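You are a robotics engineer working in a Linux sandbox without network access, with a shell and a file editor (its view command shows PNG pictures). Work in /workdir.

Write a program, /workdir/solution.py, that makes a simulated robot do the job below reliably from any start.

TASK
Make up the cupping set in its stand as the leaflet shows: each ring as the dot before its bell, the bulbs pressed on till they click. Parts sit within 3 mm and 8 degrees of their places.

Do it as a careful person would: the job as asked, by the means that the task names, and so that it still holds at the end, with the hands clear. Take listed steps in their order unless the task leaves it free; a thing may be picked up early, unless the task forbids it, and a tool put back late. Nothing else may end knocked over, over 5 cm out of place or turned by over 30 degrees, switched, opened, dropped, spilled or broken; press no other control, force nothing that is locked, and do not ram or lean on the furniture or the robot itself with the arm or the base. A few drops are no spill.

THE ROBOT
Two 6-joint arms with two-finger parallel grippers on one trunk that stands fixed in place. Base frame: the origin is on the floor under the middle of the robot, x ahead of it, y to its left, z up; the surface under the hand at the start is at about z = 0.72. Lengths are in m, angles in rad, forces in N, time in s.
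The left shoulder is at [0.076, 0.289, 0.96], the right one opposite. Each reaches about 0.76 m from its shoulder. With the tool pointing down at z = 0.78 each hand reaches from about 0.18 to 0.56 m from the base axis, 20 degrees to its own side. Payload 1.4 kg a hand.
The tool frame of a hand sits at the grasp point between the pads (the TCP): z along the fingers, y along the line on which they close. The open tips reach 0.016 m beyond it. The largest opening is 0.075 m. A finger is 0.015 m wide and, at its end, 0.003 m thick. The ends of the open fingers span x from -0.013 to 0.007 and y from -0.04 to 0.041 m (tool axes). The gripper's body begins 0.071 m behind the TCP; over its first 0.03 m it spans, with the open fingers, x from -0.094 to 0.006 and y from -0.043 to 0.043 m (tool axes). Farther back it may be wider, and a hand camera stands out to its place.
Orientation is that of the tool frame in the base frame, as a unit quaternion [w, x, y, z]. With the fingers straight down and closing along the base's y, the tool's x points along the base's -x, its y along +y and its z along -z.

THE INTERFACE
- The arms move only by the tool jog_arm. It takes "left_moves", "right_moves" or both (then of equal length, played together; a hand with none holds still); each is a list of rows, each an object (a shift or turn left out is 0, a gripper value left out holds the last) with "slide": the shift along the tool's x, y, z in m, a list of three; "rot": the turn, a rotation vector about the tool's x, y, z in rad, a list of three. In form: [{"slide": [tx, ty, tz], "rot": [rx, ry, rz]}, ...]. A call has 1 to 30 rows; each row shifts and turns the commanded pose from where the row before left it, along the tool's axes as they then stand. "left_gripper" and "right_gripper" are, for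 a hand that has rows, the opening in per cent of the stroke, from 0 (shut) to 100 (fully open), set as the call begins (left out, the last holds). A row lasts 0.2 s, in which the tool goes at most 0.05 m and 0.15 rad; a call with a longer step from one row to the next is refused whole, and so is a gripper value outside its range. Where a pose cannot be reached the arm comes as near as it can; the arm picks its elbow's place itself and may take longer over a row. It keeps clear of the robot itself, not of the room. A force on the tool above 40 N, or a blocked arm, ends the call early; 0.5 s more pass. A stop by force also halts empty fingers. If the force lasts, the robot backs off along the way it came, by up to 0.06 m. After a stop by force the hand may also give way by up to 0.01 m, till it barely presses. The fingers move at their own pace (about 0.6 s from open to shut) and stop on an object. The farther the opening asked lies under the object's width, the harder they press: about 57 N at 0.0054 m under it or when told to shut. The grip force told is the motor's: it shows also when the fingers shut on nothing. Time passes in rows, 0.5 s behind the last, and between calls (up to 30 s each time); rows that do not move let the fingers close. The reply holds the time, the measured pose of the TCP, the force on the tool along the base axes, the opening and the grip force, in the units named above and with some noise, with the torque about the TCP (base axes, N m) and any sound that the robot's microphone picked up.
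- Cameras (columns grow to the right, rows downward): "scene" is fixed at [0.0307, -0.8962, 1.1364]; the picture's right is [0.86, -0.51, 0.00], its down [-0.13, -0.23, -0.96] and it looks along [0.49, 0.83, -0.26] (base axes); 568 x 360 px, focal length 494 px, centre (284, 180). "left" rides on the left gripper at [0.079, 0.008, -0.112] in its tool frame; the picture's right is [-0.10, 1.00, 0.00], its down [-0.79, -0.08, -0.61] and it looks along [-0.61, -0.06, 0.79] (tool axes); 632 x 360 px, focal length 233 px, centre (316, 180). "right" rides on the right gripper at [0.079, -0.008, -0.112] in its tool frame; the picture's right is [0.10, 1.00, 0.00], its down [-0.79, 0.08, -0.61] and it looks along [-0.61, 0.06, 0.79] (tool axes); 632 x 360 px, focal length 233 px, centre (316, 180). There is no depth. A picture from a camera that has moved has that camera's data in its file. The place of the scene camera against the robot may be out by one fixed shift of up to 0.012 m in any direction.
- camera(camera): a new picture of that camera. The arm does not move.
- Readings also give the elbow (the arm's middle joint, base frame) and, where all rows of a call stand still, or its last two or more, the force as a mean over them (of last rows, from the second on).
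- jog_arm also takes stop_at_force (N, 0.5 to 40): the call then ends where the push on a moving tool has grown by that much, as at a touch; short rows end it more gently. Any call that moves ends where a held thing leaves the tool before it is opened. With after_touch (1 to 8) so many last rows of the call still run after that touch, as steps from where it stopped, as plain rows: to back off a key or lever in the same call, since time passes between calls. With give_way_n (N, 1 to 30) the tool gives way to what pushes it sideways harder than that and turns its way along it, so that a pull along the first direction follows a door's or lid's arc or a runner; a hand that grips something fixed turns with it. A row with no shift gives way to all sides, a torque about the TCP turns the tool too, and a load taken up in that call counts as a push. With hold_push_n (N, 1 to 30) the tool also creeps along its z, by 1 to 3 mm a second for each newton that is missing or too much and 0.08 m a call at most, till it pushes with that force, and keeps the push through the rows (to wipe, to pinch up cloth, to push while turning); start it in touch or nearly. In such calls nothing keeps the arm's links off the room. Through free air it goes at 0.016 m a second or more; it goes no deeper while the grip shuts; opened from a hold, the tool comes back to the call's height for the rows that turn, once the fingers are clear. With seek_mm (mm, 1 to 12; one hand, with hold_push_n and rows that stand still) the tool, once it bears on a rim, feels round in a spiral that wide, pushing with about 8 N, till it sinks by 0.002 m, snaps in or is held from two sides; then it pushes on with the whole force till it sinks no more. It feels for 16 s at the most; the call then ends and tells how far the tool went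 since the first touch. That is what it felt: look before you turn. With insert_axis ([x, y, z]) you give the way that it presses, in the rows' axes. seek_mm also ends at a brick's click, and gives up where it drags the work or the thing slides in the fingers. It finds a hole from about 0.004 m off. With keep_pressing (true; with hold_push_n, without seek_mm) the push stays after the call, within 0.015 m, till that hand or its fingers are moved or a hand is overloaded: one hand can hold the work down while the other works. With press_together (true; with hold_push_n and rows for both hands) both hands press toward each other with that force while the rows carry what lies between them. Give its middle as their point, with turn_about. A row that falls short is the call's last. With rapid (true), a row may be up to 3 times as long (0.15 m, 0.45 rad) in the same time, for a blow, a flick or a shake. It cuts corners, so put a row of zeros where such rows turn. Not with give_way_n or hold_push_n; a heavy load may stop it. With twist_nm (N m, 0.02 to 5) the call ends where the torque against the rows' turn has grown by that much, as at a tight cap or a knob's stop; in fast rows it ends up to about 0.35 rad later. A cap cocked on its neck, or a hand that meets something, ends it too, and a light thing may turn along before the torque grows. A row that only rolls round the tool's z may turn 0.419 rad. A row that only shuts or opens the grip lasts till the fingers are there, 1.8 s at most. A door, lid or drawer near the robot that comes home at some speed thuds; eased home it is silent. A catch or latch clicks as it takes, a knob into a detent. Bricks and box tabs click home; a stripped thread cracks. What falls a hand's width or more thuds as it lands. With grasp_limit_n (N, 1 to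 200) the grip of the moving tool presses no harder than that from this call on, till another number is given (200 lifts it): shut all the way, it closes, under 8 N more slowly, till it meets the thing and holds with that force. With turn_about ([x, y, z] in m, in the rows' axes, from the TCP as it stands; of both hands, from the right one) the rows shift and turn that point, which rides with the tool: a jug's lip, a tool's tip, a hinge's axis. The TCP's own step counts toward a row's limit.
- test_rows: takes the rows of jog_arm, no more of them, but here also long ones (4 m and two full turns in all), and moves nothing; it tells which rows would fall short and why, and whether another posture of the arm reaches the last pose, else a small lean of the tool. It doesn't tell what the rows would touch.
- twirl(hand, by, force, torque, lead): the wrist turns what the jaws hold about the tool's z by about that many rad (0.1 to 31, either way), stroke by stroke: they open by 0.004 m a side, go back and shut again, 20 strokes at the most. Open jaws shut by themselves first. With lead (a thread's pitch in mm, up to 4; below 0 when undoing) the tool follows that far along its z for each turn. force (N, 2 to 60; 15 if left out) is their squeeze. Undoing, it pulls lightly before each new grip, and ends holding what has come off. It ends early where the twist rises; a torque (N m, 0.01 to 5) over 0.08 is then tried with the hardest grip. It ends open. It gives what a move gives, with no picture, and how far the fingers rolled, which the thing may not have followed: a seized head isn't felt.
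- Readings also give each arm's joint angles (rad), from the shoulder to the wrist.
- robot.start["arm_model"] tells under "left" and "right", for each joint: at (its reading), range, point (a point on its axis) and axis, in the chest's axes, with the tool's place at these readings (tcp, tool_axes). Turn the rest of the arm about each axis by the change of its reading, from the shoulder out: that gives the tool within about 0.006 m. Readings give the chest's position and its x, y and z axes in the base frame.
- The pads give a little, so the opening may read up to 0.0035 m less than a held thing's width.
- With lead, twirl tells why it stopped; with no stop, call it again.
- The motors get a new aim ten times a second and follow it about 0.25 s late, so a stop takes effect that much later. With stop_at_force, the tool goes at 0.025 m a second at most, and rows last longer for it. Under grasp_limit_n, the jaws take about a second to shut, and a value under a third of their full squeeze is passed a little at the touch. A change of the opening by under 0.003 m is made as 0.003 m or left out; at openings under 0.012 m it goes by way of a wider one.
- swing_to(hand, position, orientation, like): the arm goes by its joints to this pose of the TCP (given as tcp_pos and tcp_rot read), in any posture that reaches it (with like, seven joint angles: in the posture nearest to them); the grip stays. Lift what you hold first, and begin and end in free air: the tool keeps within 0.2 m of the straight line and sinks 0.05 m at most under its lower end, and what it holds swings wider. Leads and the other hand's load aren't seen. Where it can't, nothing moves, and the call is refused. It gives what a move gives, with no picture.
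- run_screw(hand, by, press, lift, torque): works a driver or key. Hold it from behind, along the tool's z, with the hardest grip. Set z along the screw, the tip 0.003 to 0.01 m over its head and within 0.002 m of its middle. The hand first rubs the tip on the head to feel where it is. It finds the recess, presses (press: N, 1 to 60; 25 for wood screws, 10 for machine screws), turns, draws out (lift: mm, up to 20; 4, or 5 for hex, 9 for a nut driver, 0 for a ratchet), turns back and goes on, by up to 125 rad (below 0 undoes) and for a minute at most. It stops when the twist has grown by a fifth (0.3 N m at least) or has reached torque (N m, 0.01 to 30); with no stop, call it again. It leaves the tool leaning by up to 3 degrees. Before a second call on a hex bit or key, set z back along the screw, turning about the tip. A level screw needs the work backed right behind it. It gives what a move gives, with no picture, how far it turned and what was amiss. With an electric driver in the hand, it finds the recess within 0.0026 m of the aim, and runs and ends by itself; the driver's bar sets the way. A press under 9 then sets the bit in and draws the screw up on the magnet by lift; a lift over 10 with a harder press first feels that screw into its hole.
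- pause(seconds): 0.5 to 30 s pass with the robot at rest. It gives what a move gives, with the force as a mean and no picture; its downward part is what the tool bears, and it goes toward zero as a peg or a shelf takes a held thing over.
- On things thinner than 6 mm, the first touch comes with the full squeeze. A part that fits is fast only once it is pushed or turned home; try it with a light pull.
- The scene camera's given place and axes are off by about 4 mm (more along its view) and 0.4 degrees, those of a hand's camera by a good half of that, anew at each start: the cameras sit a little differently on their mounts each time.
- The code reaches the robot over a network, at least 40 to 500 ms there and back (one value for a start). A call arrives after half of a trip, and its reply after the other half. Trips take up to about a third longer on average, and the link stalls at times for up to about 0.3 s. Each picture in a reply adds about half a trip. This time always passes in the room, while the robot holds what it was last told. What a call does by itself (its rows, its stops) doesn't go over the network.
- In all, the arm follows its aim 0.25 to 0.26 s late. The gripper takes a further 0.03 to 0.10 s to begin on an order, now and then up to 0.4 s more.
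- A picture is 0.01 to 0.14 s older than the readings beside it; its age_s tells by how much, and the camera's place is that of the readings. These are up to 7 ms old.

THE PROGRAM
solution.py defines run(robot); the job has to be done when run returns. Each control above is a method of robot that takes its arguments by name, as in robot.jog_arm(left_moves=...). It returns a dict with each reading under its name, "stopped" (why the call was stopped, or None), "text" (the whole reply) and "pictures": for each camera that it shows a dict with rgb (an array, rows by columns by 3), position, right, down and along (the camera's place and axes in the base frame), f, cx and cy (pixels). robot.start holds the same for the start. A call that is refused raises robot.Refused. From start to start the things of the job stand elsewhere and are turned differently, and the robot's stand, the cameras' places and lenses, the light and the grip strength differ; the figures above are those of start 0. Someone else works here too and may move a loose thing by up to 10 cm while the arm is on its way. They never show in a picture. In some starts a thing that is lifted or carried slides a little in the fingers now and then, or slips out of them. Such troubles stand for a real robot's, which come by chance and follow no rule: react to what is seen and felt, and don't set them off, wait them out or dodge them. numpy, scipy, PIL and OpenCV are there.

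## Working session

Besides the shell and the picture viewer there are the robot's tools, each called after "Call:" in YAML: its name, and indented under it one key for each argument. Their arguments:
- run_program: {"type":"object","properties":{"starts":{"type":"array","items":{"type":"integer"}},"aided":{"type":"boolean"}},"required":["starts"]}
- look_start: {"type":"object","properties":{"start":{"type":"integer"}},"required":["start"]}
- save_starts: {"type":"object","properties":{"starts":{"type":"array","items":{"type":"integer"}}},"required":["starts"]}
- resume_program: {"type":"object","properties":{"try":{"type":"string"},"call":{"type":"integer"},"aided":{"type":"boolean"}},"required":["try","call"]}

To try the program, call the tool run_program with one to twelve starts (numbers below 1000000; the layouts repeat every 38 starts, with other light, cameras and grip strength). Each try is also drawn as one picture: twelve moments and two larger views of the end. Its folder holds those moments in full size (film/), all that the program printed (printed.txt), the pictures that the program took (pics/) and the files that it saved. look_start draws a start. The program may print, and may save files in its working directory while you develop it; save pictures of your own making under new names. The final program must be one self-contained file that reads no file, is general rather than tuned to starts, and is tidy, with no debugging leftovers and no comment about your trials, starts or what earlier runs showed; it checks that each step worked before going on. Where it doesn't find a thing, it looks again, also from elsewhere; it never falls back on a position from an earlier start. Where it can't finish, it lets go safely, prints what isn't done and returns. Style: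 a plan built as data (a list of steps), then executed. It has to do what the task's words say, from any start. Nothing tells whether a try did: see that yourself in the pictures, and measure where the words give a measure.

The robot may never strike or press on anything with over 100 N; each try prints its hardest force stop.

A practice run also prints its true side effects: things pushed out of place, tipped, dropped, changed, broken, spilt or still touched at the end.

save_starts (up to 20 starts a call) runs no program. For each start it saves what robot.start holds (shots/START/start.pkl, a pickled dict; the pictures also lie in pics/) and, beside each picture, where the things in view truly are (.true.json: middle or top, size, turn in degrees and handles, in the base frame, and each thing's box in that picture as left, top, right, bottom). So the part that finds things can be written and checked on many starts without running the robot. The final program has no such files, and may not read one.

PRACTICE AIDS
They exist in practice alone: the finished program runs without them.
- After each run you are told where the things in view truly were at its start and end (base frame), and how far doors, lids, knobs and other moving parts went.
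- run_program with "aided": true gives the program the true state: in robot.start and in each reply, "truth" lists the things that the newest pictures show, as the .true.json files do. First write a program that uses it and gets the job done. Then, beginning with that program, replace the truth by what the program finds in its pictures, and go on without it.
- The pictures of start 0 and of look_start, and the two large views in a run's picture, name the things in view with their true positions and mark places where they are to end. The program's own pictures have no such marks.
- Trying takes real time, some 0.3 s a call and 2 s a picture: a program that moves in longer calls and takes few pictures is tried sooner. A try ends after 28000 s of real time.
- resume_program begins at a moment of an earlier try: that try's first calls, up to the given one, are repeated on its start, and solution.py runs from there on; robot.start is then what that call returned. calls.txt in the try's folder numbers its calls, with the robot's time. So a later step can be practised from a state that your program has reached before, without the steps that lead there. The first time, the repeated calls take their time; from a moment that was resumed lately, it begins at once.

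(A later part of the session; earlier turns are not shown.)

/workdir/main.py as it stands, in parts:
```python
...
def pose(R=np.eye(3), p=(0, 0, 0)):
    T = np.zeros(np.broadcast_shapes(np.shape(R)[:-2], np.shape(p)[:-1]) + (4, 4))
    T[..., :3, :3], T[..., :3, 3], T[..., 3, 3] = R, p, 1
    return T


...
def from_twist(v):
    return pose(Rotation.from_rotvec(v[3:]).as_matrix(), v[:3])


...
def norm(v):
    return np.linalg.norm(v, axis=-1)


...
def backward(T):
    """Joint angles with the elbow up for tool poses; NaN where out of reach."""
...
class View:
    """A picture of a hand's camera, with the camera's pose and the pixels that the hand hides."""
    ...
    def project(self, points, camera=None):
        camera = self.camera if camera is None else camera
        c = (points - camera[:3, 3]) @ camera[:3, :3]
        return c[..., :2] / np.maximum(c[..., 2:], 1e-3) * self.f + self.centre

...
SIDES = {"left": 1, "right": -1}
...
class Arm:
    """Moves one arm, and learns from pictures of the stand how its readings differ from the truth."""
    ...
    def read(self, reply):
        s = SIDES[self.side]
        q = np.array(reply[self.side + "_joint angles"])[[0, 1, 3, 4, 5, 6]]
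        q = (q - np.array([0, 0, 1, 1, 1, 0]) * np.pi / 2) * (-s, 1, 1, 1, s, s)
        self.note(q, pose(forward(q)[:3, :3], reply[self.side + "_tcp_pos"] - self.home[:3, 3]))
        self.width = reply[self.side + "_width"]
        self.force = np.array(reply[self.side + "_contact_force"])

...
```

View /workdir/start0/pics/000_scene.png

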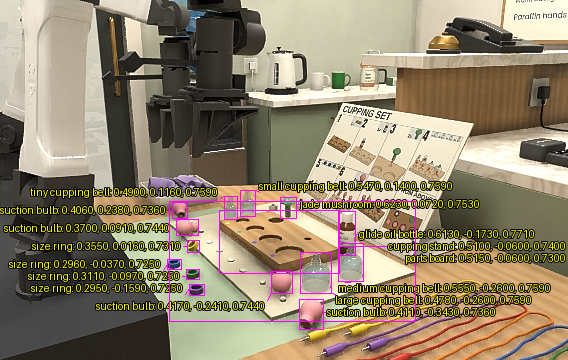

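```bash
cd /workdir; ls runs runs/007_start0 runs/007_start0/pics | head -80; python3 -c "
import json
d=json.load(open('shots/0/pics/000_scene.true.json'))
for t in d if isinstance(d,list) else d['things']: print(t)
"; cat lay.py mont.py up.py
```

```text
runs:
002_start1
004_start0
005_start0
005_start8
006_start0
006_start6
007_start0
007_start6

runs/007_start0:
calls.txt
film
film.png
log.pkl
pics
printed.txt
solution.py

runs/007_start0/pics:
000_left.json
000_left.png
000_right.json
000_right.png
000_scene.json
000_scene.png
005_left.json
005_left.png
008_left.json
008_left.png
012_left.json
012_left.png
015_left.json
015_left.png
019_left.json
019_left.png
022_left.json
022_left.png
026_left.json
026_left.png
030_right.json
030_right.png
033_right.json
033_right.png
037_right.json
037_right.png
040_right.json
040_right.png
044_right.json
044_right.png
047_right.json
047_right.png
051_right.json
051_right.png
055_left.json
055_left.png
058_right.json
058_right.png
061_right.json
061_right.png
063_right.json
063_right.png
066_right.json
066_right.png
069_right.json
069_right.png
071_right.json
071_right.png
077_right.json
077_right.png
083_right.json
083_right.png
089_right.json
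089_right.png
095_right.json
095_right.png
100_right.json
100_right.png
{'name': 'tiny cupping bell', 'centre': [0.49, 0.116, 0.759], 'size': [0.03, 0.03, 0.062], 'yaw': -70.0, 'tilt': 0, 'foot_top_z': [0.728, 0.789], 'box': [224, 196, 237, 219]}
{'name': 'size ring', 'centre': [0.355, 0.016, 0.731], 'size': [0.025, 0.025, 0.01], 'yaw': 131.0, 'tilt': 33, 'foot_top_z': [0.717, 0.745], 'box': [187, 240, 199, 252]}
{'name': 'small cupping bell', 'centre': [0.547, 0.14, 0.759], 'size': [0.038, 0.038, 0.062], 'yaw': -90.0, 'tilt': 0, 'foot_top_z': [0.728, 0.789], 'box': [240, 190, 255, 216]}
{'name': 'size ring', 'centre': [0.311, -0.097, 0.725], 'size': [0.025, 0.025, 0.01], 'yaw': 90.0, 'tilt': 0, 'foot_top_z': [0.72, 0.73], 'box': [186, 269, 199, 279]}
{'name': 'medium cupping bell', 'centre': [0.555, -0.26, 0.759], 'size': [0.046, 0.046, 0.062], 'yaw': -90.0, 'tilt': 0, 'foot_top_z': [0.728, 0.789], 'box': [338, 243, 363, 281]}
{'name': 'size ring', 'centre': [0.296, -0.037, 0.725], 'size': [0.025, 0.025, 0.01], 'yaw': 108.0, 'tilt': 0, 'foot_top_z': [0.72, 0.73], 'box': [167, 259, 181, 269]}
{'name': 'large cupping bell', 'centre': [0.478, -0.26, 0.759], 'size': [0.054, 0.054, 0.062], 'yaw': -90.0, 'tilt': 0, 'foot_top_z': [0.728, 0.789], 'box': [300, 252, 331, 293]}
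{'name': 'size ring', 'centre': [0.295, -0.159, 0.725], 'size': [0.025, 0.025, 0.01], 'yaw': 162.0, 'tilt': 0, 'foot_top_z': [0.72, 0.73], 'box': [189, 284, 204, 295]}
{'name': 'glide oil bottle', 'centre': [0.613, -0.173, 0.771], 'size': [0.033, 0.033, 0.086], 'yaw': -79.0, 'tilt': 0, 'foot_top_z': [0.728, 0.814], 'box': [338, 211, 355, 255]}
{'name': 'jade mushroom', 'centre': [0.623, 0.072, 0.753], 'size': [0.038, 0.038, 0.05], 'yaw': -147.0, 'tilt': 0, 'foot_top_z': [0.728, 0.778], 'box': [280, 197, 296, 218]}
{'name': 'suction bulb', 'centre': [0.406, 0.238, 0.736], 'size': [0.036, 0.036, 0.047], 'yaw': -102.0, 'tilt': 75, 'foot_top_z': [0.713, 0.759], 'box': [172, 202, 187, 218]}
{'name': 'suction bulb', 'centre': [0.37, 0.091, 0.744], 'size': [0.036, 0.036, 0.047], 'yaw': 2.0, 'tilt': 75, 'foot_top_z': [0.721, 0.767], 'box': [176, 219, 198, 235]}
{'name': 'suction bulb', 'centre': [0.417, -0.241, 0.744], 'size': [0.036, 0.036, 0.047], 'yaw': 77.0, 'tilt': 75, 'foot_top_z': [0.721, 0.767], 'box': [271, 271, 292, 293]}
{'name': 'suction bulb', 'centre': [0.411, -0.343, 0.736], 'size': [0.036, 0.036, 0.047], 'yaw': -145.0, 'tilt': 75, 'foot_top_z': [0.713, 0.759], 'box': [299, 299, 323, 329]}
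{'name': 'cupping stand', 'centre': [0.51, -0.06, 0.74], 'size': [0.27, 0.136, 0.024], 'yaw': -90.0, 'tilt': 0, 'foot_top_z': [0.728, 0.752], 'box': [219, 210, 339, 273]}
{'name': 'parts board', 'centre': [0.515, -0.06, 0.73], 'size': [0.5, 0.31, 0.02], 'yaw': -90.0, 'tilt': 0, 'foot_top_z': [0.72, 0.74], 'box': [169, 201, 415, 321]}
import json,glob,sys,pickle
for s in map(int,sys.argv[1:]):
    T={}
    for c in ['scene','left','right']:
        for t in json.load(open(f'shots/{s}/pics/000_{c}.true.json'))['things']:
            if 'centre' in t: T[(t['name'],tuple(t['centre']))]=t
    st=pickle.load(open(f'shots/{s}/start.pkl','rb'))
    by={}
    for (n,c),t in sorted(T.items()):
        if not any(k in n for k in ['cupping','ring','bulb','oil','jade']): continue
        if 'yaw' not in t: continue
        ex=''
        if t['tilt']: ex=' t%d'%t['tilt']
        if (t['tilt'] and 'bulb' in n) or 'stand' in n: ex+=' y%d'%t['yaw']
        if 'bell' in n or 'oil' in n or 'jade' in n: by.setdefault(n,[]).append('(%d,%d%s)'%(c[0]*1000,c[1]*1000,ex+('' if c[2] in (.759,.771,.753) else ' z%d'%(c[2]*1000))))
        else: by.setdefault(n,[]).append('(%d,%d,%d%s)'%(c[0]*1000,c[1]*1000,c[2]*1000,ex))
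    print(s,' '.join(n.replace(' cupping bell','').replace('suction ','').replace('size ','').replace('cupping ','').replace('glide oil ','').replace(' mushroom','')+''.join(v) for n,v in by.items()))
import sys,cv2,numpy as np
out=sys.argv[1]; n=int(sys.argv[2]); s=float(sys.argv[3]); fs=sys.argv[4:]
ims=[]
for f in fs:
    im=cv2.imread(f); c=np.zeros((360,632,3),np.uint8); 
    if im.shape[0]!=360 or im.shape[1]>632: k=min(360/im.shape[0],632/im.shape[1]); im=cv2.resize(im,None,fx=k,fy=k,interpolation=cv2.INTER_AREA)
    c[:im.shape[0],:im.shape[1]]=im[:360,:632]
    c=cv2.resize(c,None,fx=s,fy=s,interpolation=cv2.INTER_CUBIC if s>1 else cv2.INTER_AREA)
    cv2.putText(c,'/'.join(f.split('/')[-3:]).replace('pics/','').replace('.png',''),(3,14),0,0.5,(0,255,255),1); ims.append(c)
while len(ims)%n: ims.append(ims[0]*0)
cv2.imwrite(out,np.vstack([np.hstack(ims[i:i+n]) for i in range(0,len(ims),n)]))
import sys,cv2
f=sys.argv[1]; out=sys.argv[2]; s=float(sys.argv[3]) if len(sys.argv)>3 else 2
im=cv2.imread(f)
if len(sys.argv)>4:
    a=list(map(int,sys.argv[4:8])); im=im[a[1]:a[3],a[0]:a[2]]
cv2.imwrite(out,cv2.resize(im,None,fx=s,fy=s,interpolation=cv2.INTER_CUBIC))
```

```bash
cd /workdir; rm -f tmp/a.png; python3 mont.py tmp/a.png 2 1.3 runs/007_start0/pics/{005_left,008_left,012_left,019_left,030_right,037_right}.png; python3 lay.py $(seq 0 37)
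```

```text
0 stand(510,-60,740 y-90) bottle(613,-173) jade(623,72) large(478,-260) medium(555,-260) ring(295,-159,725)(296,-37,725)(311,-97,725)(355,16,731 t33) small(547,140) bulb(370,91,744 t75 y2)(406,238,736 t75 y-102)(411,-343,736 t75 y-145)(417,-241,744 t75 y77) tiny(490,116)
1 stand(510,90,740 y-90) bottle(632,-29) jade(622,122) large(478,-110) medium(615,-94) ring(309,346,725)(312,71,725)(316,-88,725)(398,15,735 t8) small(651,233) bulb(301,184,736 t75 y-148)(402,-125,751)(422,333,744 t75 y-172)(439,-200,736 t75 y-172) tiny(479,261)
2 bottle(605,-168) jade(608,237) large(528,-160) medium(684,-28) ring(366,-70,725)(366,11,725)(367,-224,725)(432,237,733) small(697,100) bulb(345,186,736 t74 y-147)(391,-214,736 t76 y17)(431,351,736 t74 y81)(452,-105,751) tiny(513,208)
3 bottle(667,-47) jade(652,258) large(528,-160) medium(671,41) ring(367,17,725)(372,83,725)(403,-104,730 t28)(417,11,733) small(679,123) bulb(354,248,736 t74 y166)(445,-245,736 t74 y-133)(452,-105,751)(507,349,736 t74 y59) tiny(525,240)
4 bottle(697,-190) jade(684,-62) large(528,-310) medium(657,-284) ring(354,-169,725)(356,-273,725)(366,11,725)(403,-336,730 t28) small(709,107) bulb(334,159,736 t74 y178)(360,72,736 t75 y180)(452,-325,751)(470,-168,744 t75 y63) tiny(518,208 t94 z734)
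5 bottle(699,-88) jade(669,249) large(558,-157) medium(696,81) ring(330,-198,725)(367,281,725)(370,-147,725)(400,20,729 t22) small(597,290) bulb(357,210,736 t75 y36)(452,-125,751)(452,-55,751)(491,366,736 t75 y-136) tiny(525,290)
6 stand(510,-110,740 y-90) bottle(644,-84) jade(621,8) large(512,-308) medium(636,-227) ring(277,-209,725)(309,87,725)(320,-156,725)(386,-136,735 t8) small(537,69) bulb(381,88,744 t75 y-76)(386,5,744 t75 y-177)(388,-407,736 t74 y-154)(402,-255,751) tiny(475,90)
7 stand(510,-60,740 y-90) bottle(640,-95) jade(632,29) large(485,-299) medium(646,-189) ring(296,-161,725)(322,-297,725)(327,-352,725)(354,84,730 t30) small(626,101) bulb(297,35,736 t75 y103)(297,127,736 t74 y93)(402,-275,751)(402,-205,751) tiny(548,263 t94 z734)
8 stand(560,90,740 y-90) bottle(703,-92) jade(688,216) large(533,-159) medium(623,-122) ring(312,11,725)(335,80,725)(361,165,725)(402,51,730 t25) small(670,86) bulb(341,232,736 t74 y128)(451,383,736 t74 y121)(452,-125,751)(452,-55,751) tiny(554,307)
9 bottle(627,-170) jade(631,39) large(510,-343) medium(636,-45) ring(281,-144,725)(302,-77,725)(323,-196,725)(361,26,733) small(547,90) bulb(392,196,736 t74 y38)(402,-325,751)(402,-255,751)(422,-43,744 t75 y-18) tiny(494,76)
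10 bottle(637,-229) jade(623,162) large(475,-234) medium(570,-216) ring(291,129,725)(314,-30,725)(354,-94,730 t28)(363,10,733) small(651,13) bulb(318,277,736 t75 y-16)(369,199,743 t70 y-147)(402,-225,751)(402,-155,751) tiny(493,175)
11 stand(510,-10,740 y-90) bottle(619,-120) jade(614,115) large(478,-210) medium(634,-51) ring(294,127,725)(306,-36,725)(335,-183,725)(369,-81,733) small(617,23) bulb(319,237,736 t74 y-119)(363,110,742 t65 y180)(402,-225,751)(402,-155,751) tiny(520,230)
12 stand(510,-10,740 y-90) bottle(555,-180) jade(648,60) large(478,-210) medium(617,-122) ring(294,-100,725)(312,-51,725)(324,158,725)(398,-100,735 t9) small(618,-61) bulb(298,91,736 t75 y98)(361,288,736 t75 y-53)(402,-225,751)(402,-155,751) tiny(460,168)
13 bottle(708,-78) jade(703,-18) large(528,-260) medium(691,-234) ring(326,-86,725)(358,-181,725)(363,-34,725)(365,88,725) small(675,107) bulb(344,229,736 t74 y118)(349,35,736 t75 y176)(452,-205,751)(496,-341,736 t74 y-70) tiny(533,254 t104 z734)
14 bottle(679,-4) jade(684,149) large(528,-210) medium(605,-210) ring(327,-104,725)(404,-211,730 t30)(406,9,731 t36)(406,268,725) small(699,-115) bulb(349,55,736 t75 y118)(365,186,736 t75 y65)(452,-155,751)(470,-249,743 t71 y-80) tiny(544,167)
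15 stand(510,90,740 y-90) bottle(655,63) jade(638,-4) large(478,-110) medium(555,-110) ring(286,2,725)(298,276,725)(395,77,735 t8)(398,-179,725) small(596,307) bulb(320,142,736 t75 y8)(355,377,736 t75 y138)(402,-125,751)(402,-55,751) tiny(463,264)
16 bottle(705,-319) jade(645,92) large(528,-310) medium(699,-257) ring(329,-183,725)(368,-101,725)(377,179,725)(413,-328,733) small(703,-25) bulb(442,2,744 t75 y164)(452,-255,751)(485,-389,739 t113 y-101)(504,89,744 t75 y-179) tiny(487,214 t100 z733)
17 bottle(578,-216) jade(625,74) large(513,-218) medium(635,-19) ring(261,-152,725)(286,-48,725)(311,-127,725)(319,149,725) small(623,135) bulb(299,49,736 t75 y-120)(308,271,736 t75 y-99)(390,-317,739 t113 y-13)(402,-155,751) tiny(493,219)
18 stand(560,-60,740 y-90) bottle(663,-267) jade(669,-61) large(528,-260) medium(605,-260) ring(321,-233,725)(352,-169,725)(378,-101,725)(416,19,733) small(677,100) bulb(350,132,736 t75 y-42)(353,-24,736 t75 y-67)(452,-275,751)(452,-205,751) tiny(461,-33 t7 z760)
19 stand(560,-60,740 y-90) bottle(682,-137) jade(702,89) large(528,-260) medium(682,-50) ring(318,-61,725)(362,136,725)(397,-32,729 t21)(417,-338,725) small(702,28) bulb(452,-205,751)(454,39,744 t74 y123)(478,239,736 t74 y-20)(499,-332,736 t75 y18) tiny(512,180)
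20 bottle(699,-110) jade(690,174) large(535,-193) medium(688,76) ring(347,263,725)(356,-77,725)(383,-248,725)(404,-122,730 t30) small(597,240) bulb(424,116,744 t75 y-52)(452,-105,751)(454,-262,736 t75 y-173)(475,182,747 t113 y-10) tiny(530,211)
21 bottle(643,-155) jade(626,-30) large(478,-260) medium(634,-238) ring(273,-232,725)(295,-341,725)(323,-136,725)(404,155,733) small(649,47) bulb(304,189,736 t74 y158)(385,-11,744 t75 y-180)(408,-248,744 t75 y139)(441,-350,736 t75 y-168) tiny(481,118)
22 stand(510,90,740 y-90) bottle(617,-69) jade(641,138) large(481,-150) medium(634,220) ring(286,33,725)(295,-86,725)(383,24,733)(433,268,733) small(547,290) bulb(296,277,736 t74 y138)(373,324,744 t75 y57)(402,-125,751)(402,-55,751) tiny(329,143 z751)
23 stand(510,-60,740 y-90) bottle(620,-95) jade(653,-21) large(473,-290) medium(581,-263) ring(308,158,725)(314,-133,725)(316,-307,725)(356,-26,731 t37) small(547,140) bulb(299,-4,736 t75 y163)(402,-275,751)(402,-205,751)(438,182,744 t75 y-148) tiny(520,256 t103 z733)
24 bottle(703,-128) jade(700,44) large(528,-110) medium(605,-110) ring(329,109,725)(362,36,725)(412,58,733)(430,199,733) small(693,142) bulb(361,351,736 t75 y112)(363,190,736 t74 y18)(452,-55,751)(455,-204,736 t74 y-114) tiny(515,405 t104 z734)
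25 stand(510,-60,740 y-90) bottle(640,-178) jade(643,84) large(478,-260) medium(567,-246) ring(271,-215,725)(308,-301,725)(311,-107,725)(382,63,733) small(646,-65) bulb(318,14,736 t75 y-1)(394,247,736 t74 y77)(406,-162,744 t75 y-36)(427,-336,736 t75 y-37) tiny(477,155)
26 bottle(682,-171) jade(685,-97) large(531,-346) medium(652,-329) ring(313,-203,725)(379,-199,725)(418,-140,733)(493,197,725) small(672,59) bulb(376,143,736 t74 y39)(406,-39,742 t57 y167)(452,-255,751)(474,-299,744 t74 y57) tiny(545,136)
27 stand(560,40,740 y-90) bottle(679,-25) jade(646,251) large(551,-205) medium(684,91) ring(323,-111,725)(363,85,725)(413,64,733)(414,-43,733) small(674,183) bulb(371,272,736 t75 y140)(422,348,736 t75 y-134)(447,-244,736 t74 y-135)(468,-163,744 t75 y159) tiny(525,240)
28 bottle(589,-210) jade(621,107) large(504,-231) medium(629,-101) ring(297,-278,725)(318,-81,725)(344,289,725)(356,-20,731 t37) small(588,173) bulb(296,106,736 t74 y151)(382,292,736 t74 y-46)(402,-225,751)(402,-155,751) tiny(496,211)
29 bottle(650,-92) jade(648,131) large(478,-210) medium(646,-216) ring(279,-15,725)(299,-64,725)(369,289,725)(394,-8,733) small(614,-32) bulb(329,209,736 t75 y-113)(391,-306,736 t74 y121)(406,-133,744 t75 y35)(419,105,744 t74 y46) tiny(469,158)
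30 stand(510,90,740 y-90) bottle(622,106) jade(616,165) large(478,-110) medium(555,-110) ring(297,-4,725)(307,61,725)(323,-197,725)(402,304,733) small(585,290) bulb(302,204,736 t75 y-65)(326,158,736 t74 y38)(398,-78,744 t75 y-157)(429,-183,736 t75 y26) tiny(487,304)
31 bottle(641,-159) jade(669,152) large(568,-221 t16 z757) medium(675,3) ring(337,-90,725)(347,-228,725)(355,341,725)(445,67,733) small(602,214) bulb(331,131,736 t75 y172)(341,259,736 t75 y177)(486,-154,744 t74 y-75)(508,-253,736 t74 y-52) tiny(542,230)
32 bottle(673,-230) jade(670,190) large(568,-194) medium(678,-5) ring(343,66,725)(351,-311,725)(359,-7,725)(373,-93,725) small(682,118) bulb(341,140,736 t74 y-167)(452,-225,751)(452,-155,751)(475,179,744 t75 y-157) tiny(535,211)
33 bottle(615,-227) jade(693,-80) large(556,-307) medium(697,-136) ring(347,-197,725)(350,-334,725)(357,-109,725)(449,155,733) small(684,17) bulb(376,261,736 t74 y64)(381,67,736 t74 y156)(452,-275,751)(452,-205,751) tiny(538,189)
34 bottle(703,-182) jade(687,-8) large(528,-260) medium(696,-252) ring(373,-109,725)(390,242,725)(404,-174,730 t30)(440,-364,725) small(610,153) bulb(337,114,736 t75 y168)(342,36,736 t75 y117)(452,-275,751)(452,-205,751) tiny(517,169)
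35 stand(510,-60,740 y-90) bottle(642,-18) jade(651,-139) large(478,-260) medium(652,-239) ring(262,-289,725)(298,-118,725)(368,-83,733)(428,212,725) small(627,51) bulb(272,116,736 t75 y-38)(331,238,736 t75 y34)(402,-205,751)(468,-357,736 t74 y-152) tiny(462,258 t103 z733)
36 stand(510,-10,740 y-90) bottle(637,-50) jade(629,132) large(478,-227) medium(590,-208) ring(268,-229,725)(318,-284,725)(352,93,730 t25)(367,-85,733) small(545,160) bulb(285,63,736 t74 y140)(397,-288,736 t75 y-113)(402,-225,751)(444,181,744 t74 y-25) tiny(491,238)
37 bottle(668,-130) jade(689,94) large(539,-206) medium(683,-10) ring(345,31,725)(400,-170,729 t23)(402,9,730 t25)(426,352,725) small(645,260) bulb(363,149,736 t75 y71)(452,-175,751)(452,-105,751)(497,320,736 t74 y20) tiny(525,240)
```

View /workdir/tmp/a.png

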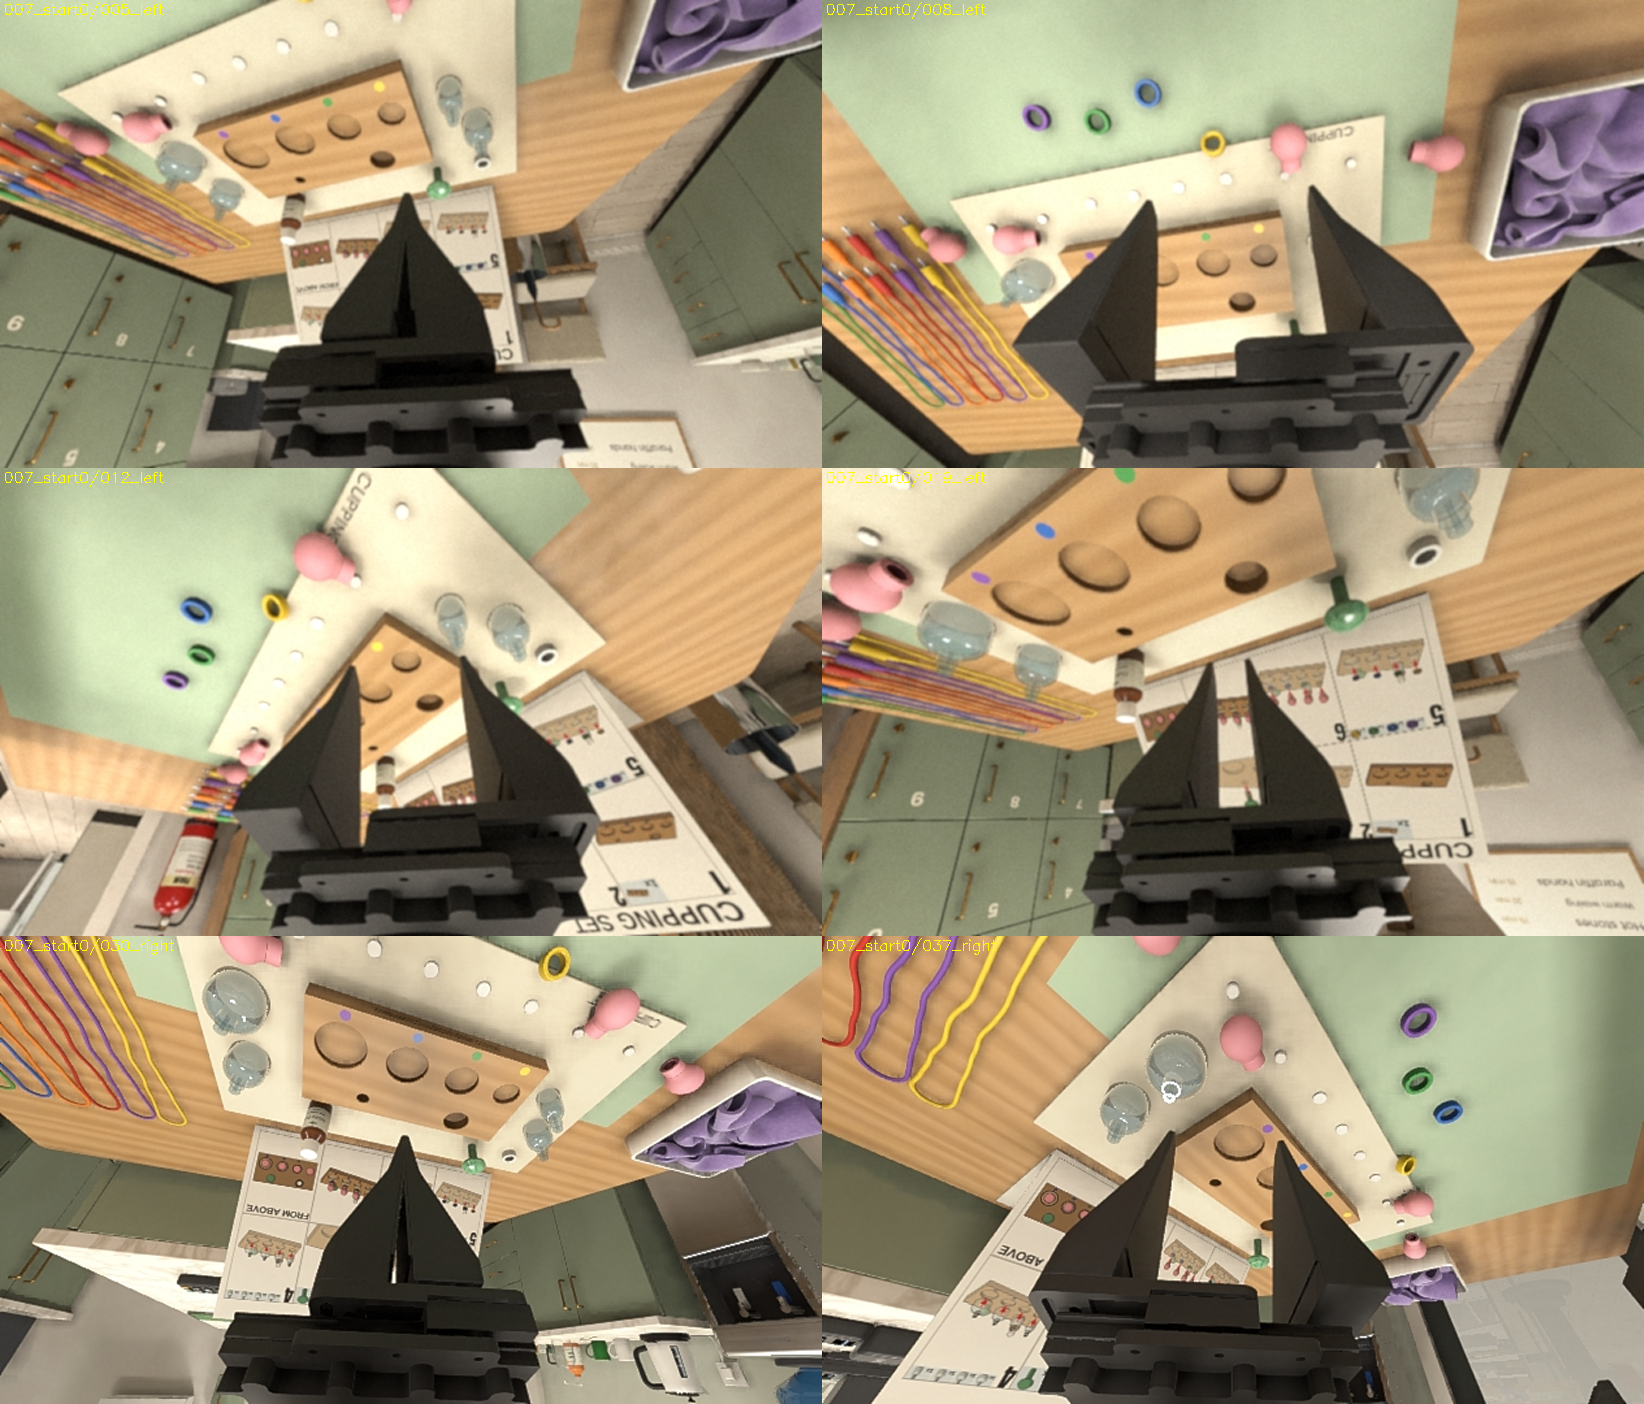

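```bash
cd /workdir; cat > t10.py <<'E'
from main import *
import pickle,sys
np.set_printoptions(precision=1,suppress=True,linewidth=170)
for run in sys.argv[1:]:
    log,ex=pickle.load(open(f'runs/{run}/log.pkl','rb'))
    class R: start=log[0][2]
    A={h:Arm(R,h) for h in SIDES}
    for n,k,r in log[1:]:
        if n!='jog_arm': continue
        for h,a in A.items():
            if h+'_moves' in k:
                qs=[backward(a.command)]
                for row in k[h+'_moves']:
                    a.command=a.command@from_twist(np.r_[row['slide'],row.get('rot',[0,0,0])]);qs.append(backward(a.command))
                q0=a.q;a.read(r)
                if norm(qs[-1]-qs[0])>1e-6 or 1: print(h[0],len(k[h+'_moves']),'%.1f'%r['time'],'dq',(qs[-1]-qs[0])*1000,'lag',(qs[-1]-a.q)*1000,a.force)
E
python3 t10.py 007_start6 | head -70
```

```text
l 9 2.4 dq [ 1006.2  -468.8   431.4   -55.7   -40.7 -1004.5] lag [-1.3 -1.7  2.  -2.5 -4.7 -4. ] [-2.  -1.6 -1.5]
r 5 4.1 dq [-541.3 -118.5   -6.4   31.7   32.7  543.5] lag [-0.4 -2.9  5.1 -3.3  7.8  2.6] [-2.6  1.4 -1.8]
l 9 6.6 dq [-967.1  259.6 -225.1 -315.6  183.4  737.7] lag [ 1.   8.1 -3.4 -1.   2.5 -1.6] [-1.1  1.3 -0.8]
l 6 8.9 dq [ -145.1   896.8 -1261.1   887.   -252.4   249.9] lag [ -22.   288.9 -478.6  285.2  -60.6   30.1] [-1.9  3.8 -1.1]
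l 1 9.8 dq [0. 0. 0. 0. 0. 0.] lag [ -22.1  289.4 -479.3  285.5  -60.6   30.3] [-3.   1.9 -1.6]
l 7 12.2 dq [ 166.6 -578.  1076.1 -861.    66.4 -854.9] lag [ -35.3   99.6 -118.7  108.9  -28.5   53.2] [ 2.1 -1.7 -0.1]
l 1 13.1 dq [0. 0. 0. 0. 0. 0.] lag [ -35.3   99.6 -118.7  108.9  -28.5   53.2] [ 2.2 -2.   0.4]
l 9 15.9 dq [-233.9  523.5 -844.4  419.2  225.3 1320. ] lag [ -20.4  213.3 -334.   220.8  -51.9   44.4] [-2.4  3.1 -0.3]
l 1 16.9 dq [0. 0. 0. 0. 0. 0.] lag [ -20.4  213.3 -334.   220.8  -51.9   44.4] [-2.7  2.9 -0.7]
l 7 19.3 dq [ 104.3 -214.   486.1 -665.7  -40.5 -824.2] lag [ -24.6  122.5 -169.   142.1  -27.9   54.5] [ 5.3 -5.4 -0.5]
l 1 20.2 dq [0. 0. 0. 0. 0. 0.] lag [ -24.   122.3 -170.3  143.5  -28.3   54.1] [ 1.2 -1.1  0.3]
l 6 22.4 dq [ 219.1 -358.4  520.5  230.9 -139.6 -291. ] lag [ -43.9   89.6 -102.1  114.   -23.    63.1] [ 0.3 -1.  -0.8]
l 1 23.3 dq [0. 0. 0. 0. 0. 0.] lag [ -44.    89.3 -101.6  113.8  -23.    63.2] [-0.6  0.8 -0.7]
l 5 25.5 dq [-247.6  578.8 -895.7  499.4  -47.8  542.6] lag [ -25.1  167.1 -239.2  165.1  -56.9   39.2] [-6.2  7.4 -0.8]
l 1 26.4 dq [0. 0. 0. 0. 0. 0.] lag [ -26.5  167.7 -239.   166.3  -54.9   40.6] [-1.1  1.6 -1. ]
l 10 29.4 dq [ 1095.2 -1092.1  1270.4  -250.6    63.2  -892. ] lag [-98.9   8.4 -33.  109.4  60.3 106.3] [-3.  -2.3 -2.5]
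r 9 31.9 dq [ 967.1  259.6 -225.1 -315.6 -183.4 -737.7] lag [ 3.5  1.6  1.6  1.5 -6.6 -7.8] [4.8 2.5 2.2]
r 6 34.3 dq [-334.3  264.4 -149.4  459.3  184.8  157.9] lag [-0.9  4.9 -3.  -1.7  0.2  1.2] [-1.9 -0.6 -0.8]
r 1 35.2 dq [0. 0. 0. 0. 0. 0.] lag [-0.9  4.9 -3.  -1.7  0.2  1.2] [-1.8 -0.4  0. ]
r 7 37.6 dq [-254.3 -138.3  255.6 -445.2   74.2  948.6] lag [-0.4 -7.8  6.8 -4.9  1.2  1.8] [ 1.5 -1.3  1. ]
r 1 38.5 dq [0. 0. 0. 0. 0. 0.] lag [-0.4 -7.9  6.6 -4.6  1.2  1.8] [1.8 0.8 0.2]
r 9 41.3 dq [  364.4   108.4   -74.6   -57.4  -259.1 -1446. ] lag [ 3.9  8.2 -9.5  6.9 -7.8 -6. ] [-3.4 -0.4  0.1]
r 1 42.2 dq [0. 0. 0. 0. 0. 0.] lag [ 4.   7.9 -8.7  6.3 -7.8 -6.1] [-1.3 -0.6 -0.5]
r 7 44.5 dq [-121.    27.    52.  -416.1  199.7  788.8] lag [-1.1  8.4 -4.1  3.3  0.6  4.8] [-0.6  1.   0.1]
r 1 45.5 dq [0. 0. 0. 0. 0. 0.] lag [-2.6  4.2 -2.4  2.8  3.3 -0.8] [ 2.2 -0.4  1.1]
r 6 47.7 dq [-360.3  -86.7   43.9  464.3  -29.2  482.3] lag [-3.8 -2.2 -7.2  9.5  1.6  0.5] [ 1.  -0.4 -0.5]
r 1 48.6 dq [0. 0. 0. 0. 0. 0.] lag [-4.2 -2.7 -7.   9.7  1.6  0.8] [ 2.1 -0.2 -1.1]
r 5 50.6 dq [ 386.6  206.9 -195.3  168.6  -47.7 -682.9] lag [-1.   4.4 -6.1  5.   0.9 -5.6] [ 1.5  0.4 -0.4]
r 1 51.5 dq [0. 0. 0. 0. 0. 0.] lag [ 0.   4.7 -7.   5.6 -1.  -6.6] [0.4 0.1 0.2]
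r 6 53.9 dq [-642.8 -591.3  387.8  105.5  -15.9  441.3] lag [-2.3  1.7 -4.6  7.1  3.  -3.8] [ 0.7 -1.1 -1.9]
l 11 56.9 dq [-1138.7   803.2  -842.3    23.1   -14.   1138.7] lag [ -22.4  137.3 -184.4  142.7  -54.8   38.8] [ 6.5 -5.8  0.9]
l 2 58.3 dq [0. 0. 0. 0. 0. 0.] lag [ -24.5  136.3 -185.7  143.1  -52.8   38.8] [ 0.5 -0.9  0.6]
r 13 61.7 dq [ 582.2  100.7   15.8 -338.2  683.4  841.5] lag [ -0.6   8.  -10.7   4.1   7.4   5.3] [-0.6 -0.8  0.4]
r 3 63.3 dq [  19.7 -397.8  411.2 -245.    16.8 -307.1] lag [  6.5  -7.    7.8  -5.6  -3.6 -11.2] [ 1.6 -0.6  1.6]
r 4 65.1 dq [  -4.5  649.3 -632.2  290.  -103.9  395.6] lag [ 1.3  3.3 -5.  -0.8 -4.8  3.9] [-2.7 -0.3  0.1]
l 2 67.1 dq [0. 0. 0. 0. 0. 0.] lag [ -24.7  134.5 -184.9  140.1  -52.8   39. ] [0.1 0.9 0.1]
r 3 68.4 dq [ -14.  -251.4  220.5  -45.    86.5  -89.5] lag [-3.9 -4.4  2.6 -2.7 -0.3 -3.5] [ 3.4 -0.7  0.8]
r 3 70.0 dq [  19.5 -397.1  411.5 -245.6   17.1 -307.2] lag [  1.6  -2.8   9.1  -9.7   0.6 -10.6] [-0.2 -0.3  0.8]
r 4 71.8 dq [  -5.   648.1 -631.9  290.2 -103.3  396.2] lag [-4.4  6.5 -5.7  2.7 -2.4  0.7] [-0.8  0.5  0.2]
r 12 75.3 dq [ -458.8  -456.6   366.6    42.2  -543.9 -1073.2] lag [ 0.5 -5.6 -0.5  0.5 -5.5 -9.2] [-2.2  1.5 -2.1]
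l 10 78.0 dq [ 1138.9  -803.3   841.2   -21.5    14.8 -1138.9] lag [-101.6   20.2  -43.6  116.4   65.   106. ] [3.7 0.8 0.5]
r 7 80.1 dq [ 424.8  737.8 -671.2 -327.4   11.2 -135.1] lag [ 0.2  2.9 -5.2  2.  -0.3  1.7] [ 5.1  0.7 -0.4]
r 3 81.4 dq [   1.   103.5  122.1 -225.3   -0.4   -0.9] lag [ 0.3  3.1 -0.8  3.8 -3.2  1.8] [0.5 0.9 0. ]
r 3 83.0 dq [ -0.3  10.    8.8 -19.1   0.    0.7] lag [ 0.9  4.3  0.9  1.5 -3.6  1.6] [-0.6 -0.4  1.3]
r 3 84.3 dq [  0.1  11.6   6.2 -17.8  -0.   -0.1] lag [ 1.   2.1  3.9 -3.2 -3.6  1.5] [0.1 0.8 0.7]
r 3 85.6 dq [  0.1  11.9   5.7 -17.6  -0.   -0.1] lag [ 0.9  3.9  1.9 -1.  -3.6  1.6] [-0.2 -0.2  1.9]
r 3 86.9 dq [  0.1  12.3   5.1 -17.4  -0.   -0.1] lag [ 1.1  3.9  1.2  1.7 -3.7  1.4] [0.3 0.3 0.9]
r 3 88.6 dq [ -0.2  12.4   5.4 -18.2   0.2   0.4] lag [ 1.3  4.  -0.9  2.4 -3.7  1.5] [-0.6  0.2  1.7]
r 3 89.9 dq [  0.1  12.9   4.  -16.9  -0.   -0.1] lag [ 2.4 11.2  1.2 -3.9 -3.3  2.3] [-2.4 -0.4  2. ]
r 3 91.2 dq [  0.1  13.2   3.4 -16.6  -0.   -0.1] lag [  2.   23.3   4.3 -17.1  -3.9   0.9] [-0.8 -0.2  4.7]
r 3 92.5 dq [  0.1  13.5   2.9 -16.4  -0.   -0.1] lag [  1.6  37.    4.9 -29.3  -3.8   1.2] [-3.8 -0.2  8. ]
r 3 94.1 dq [ -0.1  14.4   2.5 -16.9   0.1   0.2] lag [  1.7  49.4   9.6 -46.5  -3.8   1.2] [-4.7 -0.6  9.6]
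r 3 95.4 dq [  0.1  14.2   1.8 -15.9  -0.   -0.1] lag [  2.1  63.4  10.3 -58.   -3.    2.7] [-6.9 -1.2 10.9]
r 3 96.8 dq [  0.1  14.4   1.2 -15.6  -0.   -0.1] lag [  0.6  74.9  14.4 -72.6  -3.3   2.2] [-7.5 -1.8 14.9]
r 3 98.0 dq [  0.1  14.7   0.7 -15.3  -0.   -0.1] lag [  0.7  87.9  16.2 -85.4  -3.3   2.1] [-10.8  -2.1  17.8]
r 3 99.7 dq [  0.1  15.    0.1 -15.1  -0.   -0.1] lag [  1.4 100.1  19.  -98.4  -3.6   1.5] [-11.1  -1.7  20.3]
r 3 101.0 dq [  0.1  15.3  -0.4 -14.8  -0.   -0.1] lag [   1.6  112.4   21.  -108.7   -3.7    1.3] [-11.6  -2.1  21.5]
r 3 102.3 dq [  0.1  15.5  -1.  -14.5  -0.   -0.1] lag [   1.5  121.6   29.3 -120.1   -3.7    1.4] [-13.3  -3.   25.1]
r 3 103.6 dq [  0.1  15.8  -1.6 -14.2  -0.   -0.1] lag [   1.5  133.7   26.6 -111.5   -3.7    1.4] [-12.3  -3.1  26.7]
r 3 105.2 dq [  0.1  16.   -2.1 -13.9  -0.   -0.1] lag [   1.1  139.9   35.4 -109.4   -3.5    3.8] [-13.6  -2.6  28.3]
r 3 106.5 dq [  0.1  16.2  -2.7 -13.5  -0.   -0.1] lag [  1.4 148.1  37.8 -99.   -5.6   3.5] [-15.5  -2.2  29.2]
r 3 107.8 dq [  0.1  16.5  -3.2 -13.2  -0.   -0.1] lag [  2.2  71.5  41.5 115.9  -2.9   2.5] [0.4 0.6 9.9]
r 3 109.2 dq [  0.1  16.7  -3.8 -12.9  -0.   -0.1] lag [  2.2  84.9  37.6 112.5  -4.1   0.9] [-2.8 -0.9 13.5]
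r 5 111.2 dq [   5.8 -473.5  -54.4  526.9   -2.4   -5.3] lag [ 5.3 -3.3 -9.3  7.5  0.9 -5.8] [ 5.   0.9 -0.7]
```

```bash
cd /workdir; python3 - <<'E'
import pickle
log,ex=pickle.load(open('runs/007_start6/log.pkl','rb'))
for i,(n,k,r) in enumerate(log):
    if n=='jog_arm' and (r['stopped'] or 8<r['time']<10): print(i,r['time'],r['stopped'],'|',r['text'][:900]);print(list(r))
E
```

```text
5 8.9 None | time: 8.9
left_tcp_pos: [0.3541, 0.008, 0.9384]
left_tcp_rot: [-0.035, 0.064, 0.997, -0.002]
left_contact_force: [-1.9, 3.8, -1.1]
left_wrist_torque: [-0.01, 0.0, -0.04]
left_width: 0.0749
left_grip_force: 0.1
left_joint angles: [0.705, 0.82, 0.0, 0.853, 1.522, 1.525, 0.574]
left_elbow: [0.222, 0.1619, 1.1399]
left hand out of reach, approached as far as the arm can: row 5 (row 5: joint 4 at its end (1 is at the shoulder); short by 0.022 m and 0.105 rad)
right_tcp_pos: [0.2799, -0.4015, 0.9808]
right_tcp_rot: [0.048, 0.0, 0.999, -0.004]
right_contact_force: [-0.9, 0.8, 0.1]
right_wrist_torque: [-0.01, 0.01, 0.0]
right_width: 0.0749
right_grip_force: 0.0
right_joint angles: [-0.386, -0.045, 0.0, 1.854, 1.241, 1.541, -0.384]
right_elbow: [0.068, -0.303, 1.2242]
left joints allow a turn about the tool's z of: [0.175, -1.396]
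chest position: [-0.0, -0.0001, 0.9599]
chest axes: [[1.0, 0.0, 0.
['stopped', 'text', 'time', 'left_tcp_pos', 'left_tcp_rot', 'left_contact_force', 'left_wrist_torque', 'left_width', 'left_grip_force', 'left_joint angles', 'left_elbow', 'left hand out of reach, approached as far as the arm can', 'right_tcp_pos', 'right_tcp_rot', 'right_contact_force', 'right_wrist_torque', 'right_width', 'right_grip_force', 'right_joint angles', 'right_elbow', "left joints allow a turn about the tool's z of", 'chest position', 'chest axes', 'truth', 'pictures']
6 9.8 None | time: 9.8
left_tcp_pos: [0.3541, 0.0081, 0.9384]
left_tcp_rot: [-0.035, 0.064, 0.997, -0.002]
left_contact_force: [-3.0, 1.9, -1.6]
left_mean force: [-2.57, 2.3, -0.93]
left_wrist_torque: [0.0, -0.01, -0.03]
left_width: 0.0749
left_grip_force: 0.0
left_joint angles: [0.705, 0.82, 0.0, 0.853, 1.522, 1.525, 0.574]
left_elbow: [0.222, 0.1619, 1.1399]
right_tcp_pos: [0.2799, -0.4015, 0.9808]
right_tcp_rot: [0.048, 0.0, 0.999, -0.004]
right_contact_force: [-0.4, -0.4, 0.1]
right_mean force: [-0.38, 0.06, -0.51]
right_wrist_torque: [-0.02, 0.04, -0.01]
right_width: 0.0749
right_grip_force: 0.1
right_joint angles: [-0.386, -0.045, 0.0, 1.854, 1.241, 1.541, -0.384]
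right_elbow: [0.068, -0.303, 1.2242]
left joints allow a turn about the tool's z of: [0.175, -1.396]
chest position: [-0.0, -0.0001, 0.9599]
chest axes: [[1.0, 0.0, 0.0], [0.0, 1.0, 0.0], [0.0, 0.0, 1.0]]
['stopped', 'text', 'time', 'left_tcp_pos', 'left_tcp_rot', 'left_contact_force', 'left_mean force', 'left_wrist_torque', 'left_width', 'left_grip_force', 'left_joint angles', 'left_elbow', 'right_tcp_pos', 'right_tcp_rot', 'right_contact_force', 'right_mean force', 'right_wrist_torque', 'right_width', 'right_grip_force', 'right_joint angles', 'right_elbow', "left joints allow a turn about the tool's z of", 'chest position', 'chest axes', 'truth', 'pictures']
```

```bash
cd /workdir; cat > t11.py <<'E'
from main import *
import pickle,json
out=[]
for s in [0,1,8,11,19,27]:
    st=pickle.load(open(f'shots/{s}/start.pkl','rb'));p=st['pictures']['scene']
    S=[t for t in json.load(open(f'shots/{s}/pics/000_scene.true.json'))['things'] if t['name']=='cupping stand'][0]['centre']
    v=View(p,pose(np.array([p[k] for k in('right','down','along')]).T,np.array(p['position'])-[S[0],S[1],0]))
    o=cv2.resize(p['rgb'][:,:,::-1],None,fx=2,fy=2,interpolation=cv2.INTER_CUBIC)
    def poly(P,c): cv2.polylines(o,[(v.project(np.array(P))*2).astype(np.int32)],True,c,1)
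    poly([(-.15,-.25,.728),(.16,-.25,.728),(.16,.25,.728),(-.15,.25,.728)],(0,0,255))
    poly([(.175,-.2,.72),(.175,.2,.72),(.30,.2,1.0),(.30,-.2,1.0)],(255,0,0))
    poly([(-.2,.35,.77),(.1,.35,.77),(.1,.52,.77),(-.2,.52,.77)],(255,0,255))
    out.append(o[160:700,200:1030])
cv2.imwrite('tmp/a.png',np.vstack([np.hstack(out[i:i+2]) for i in(0,2,4)]))
E
rm -f tmp/a.png; python3 t11.py
```

```text
(no output)
```

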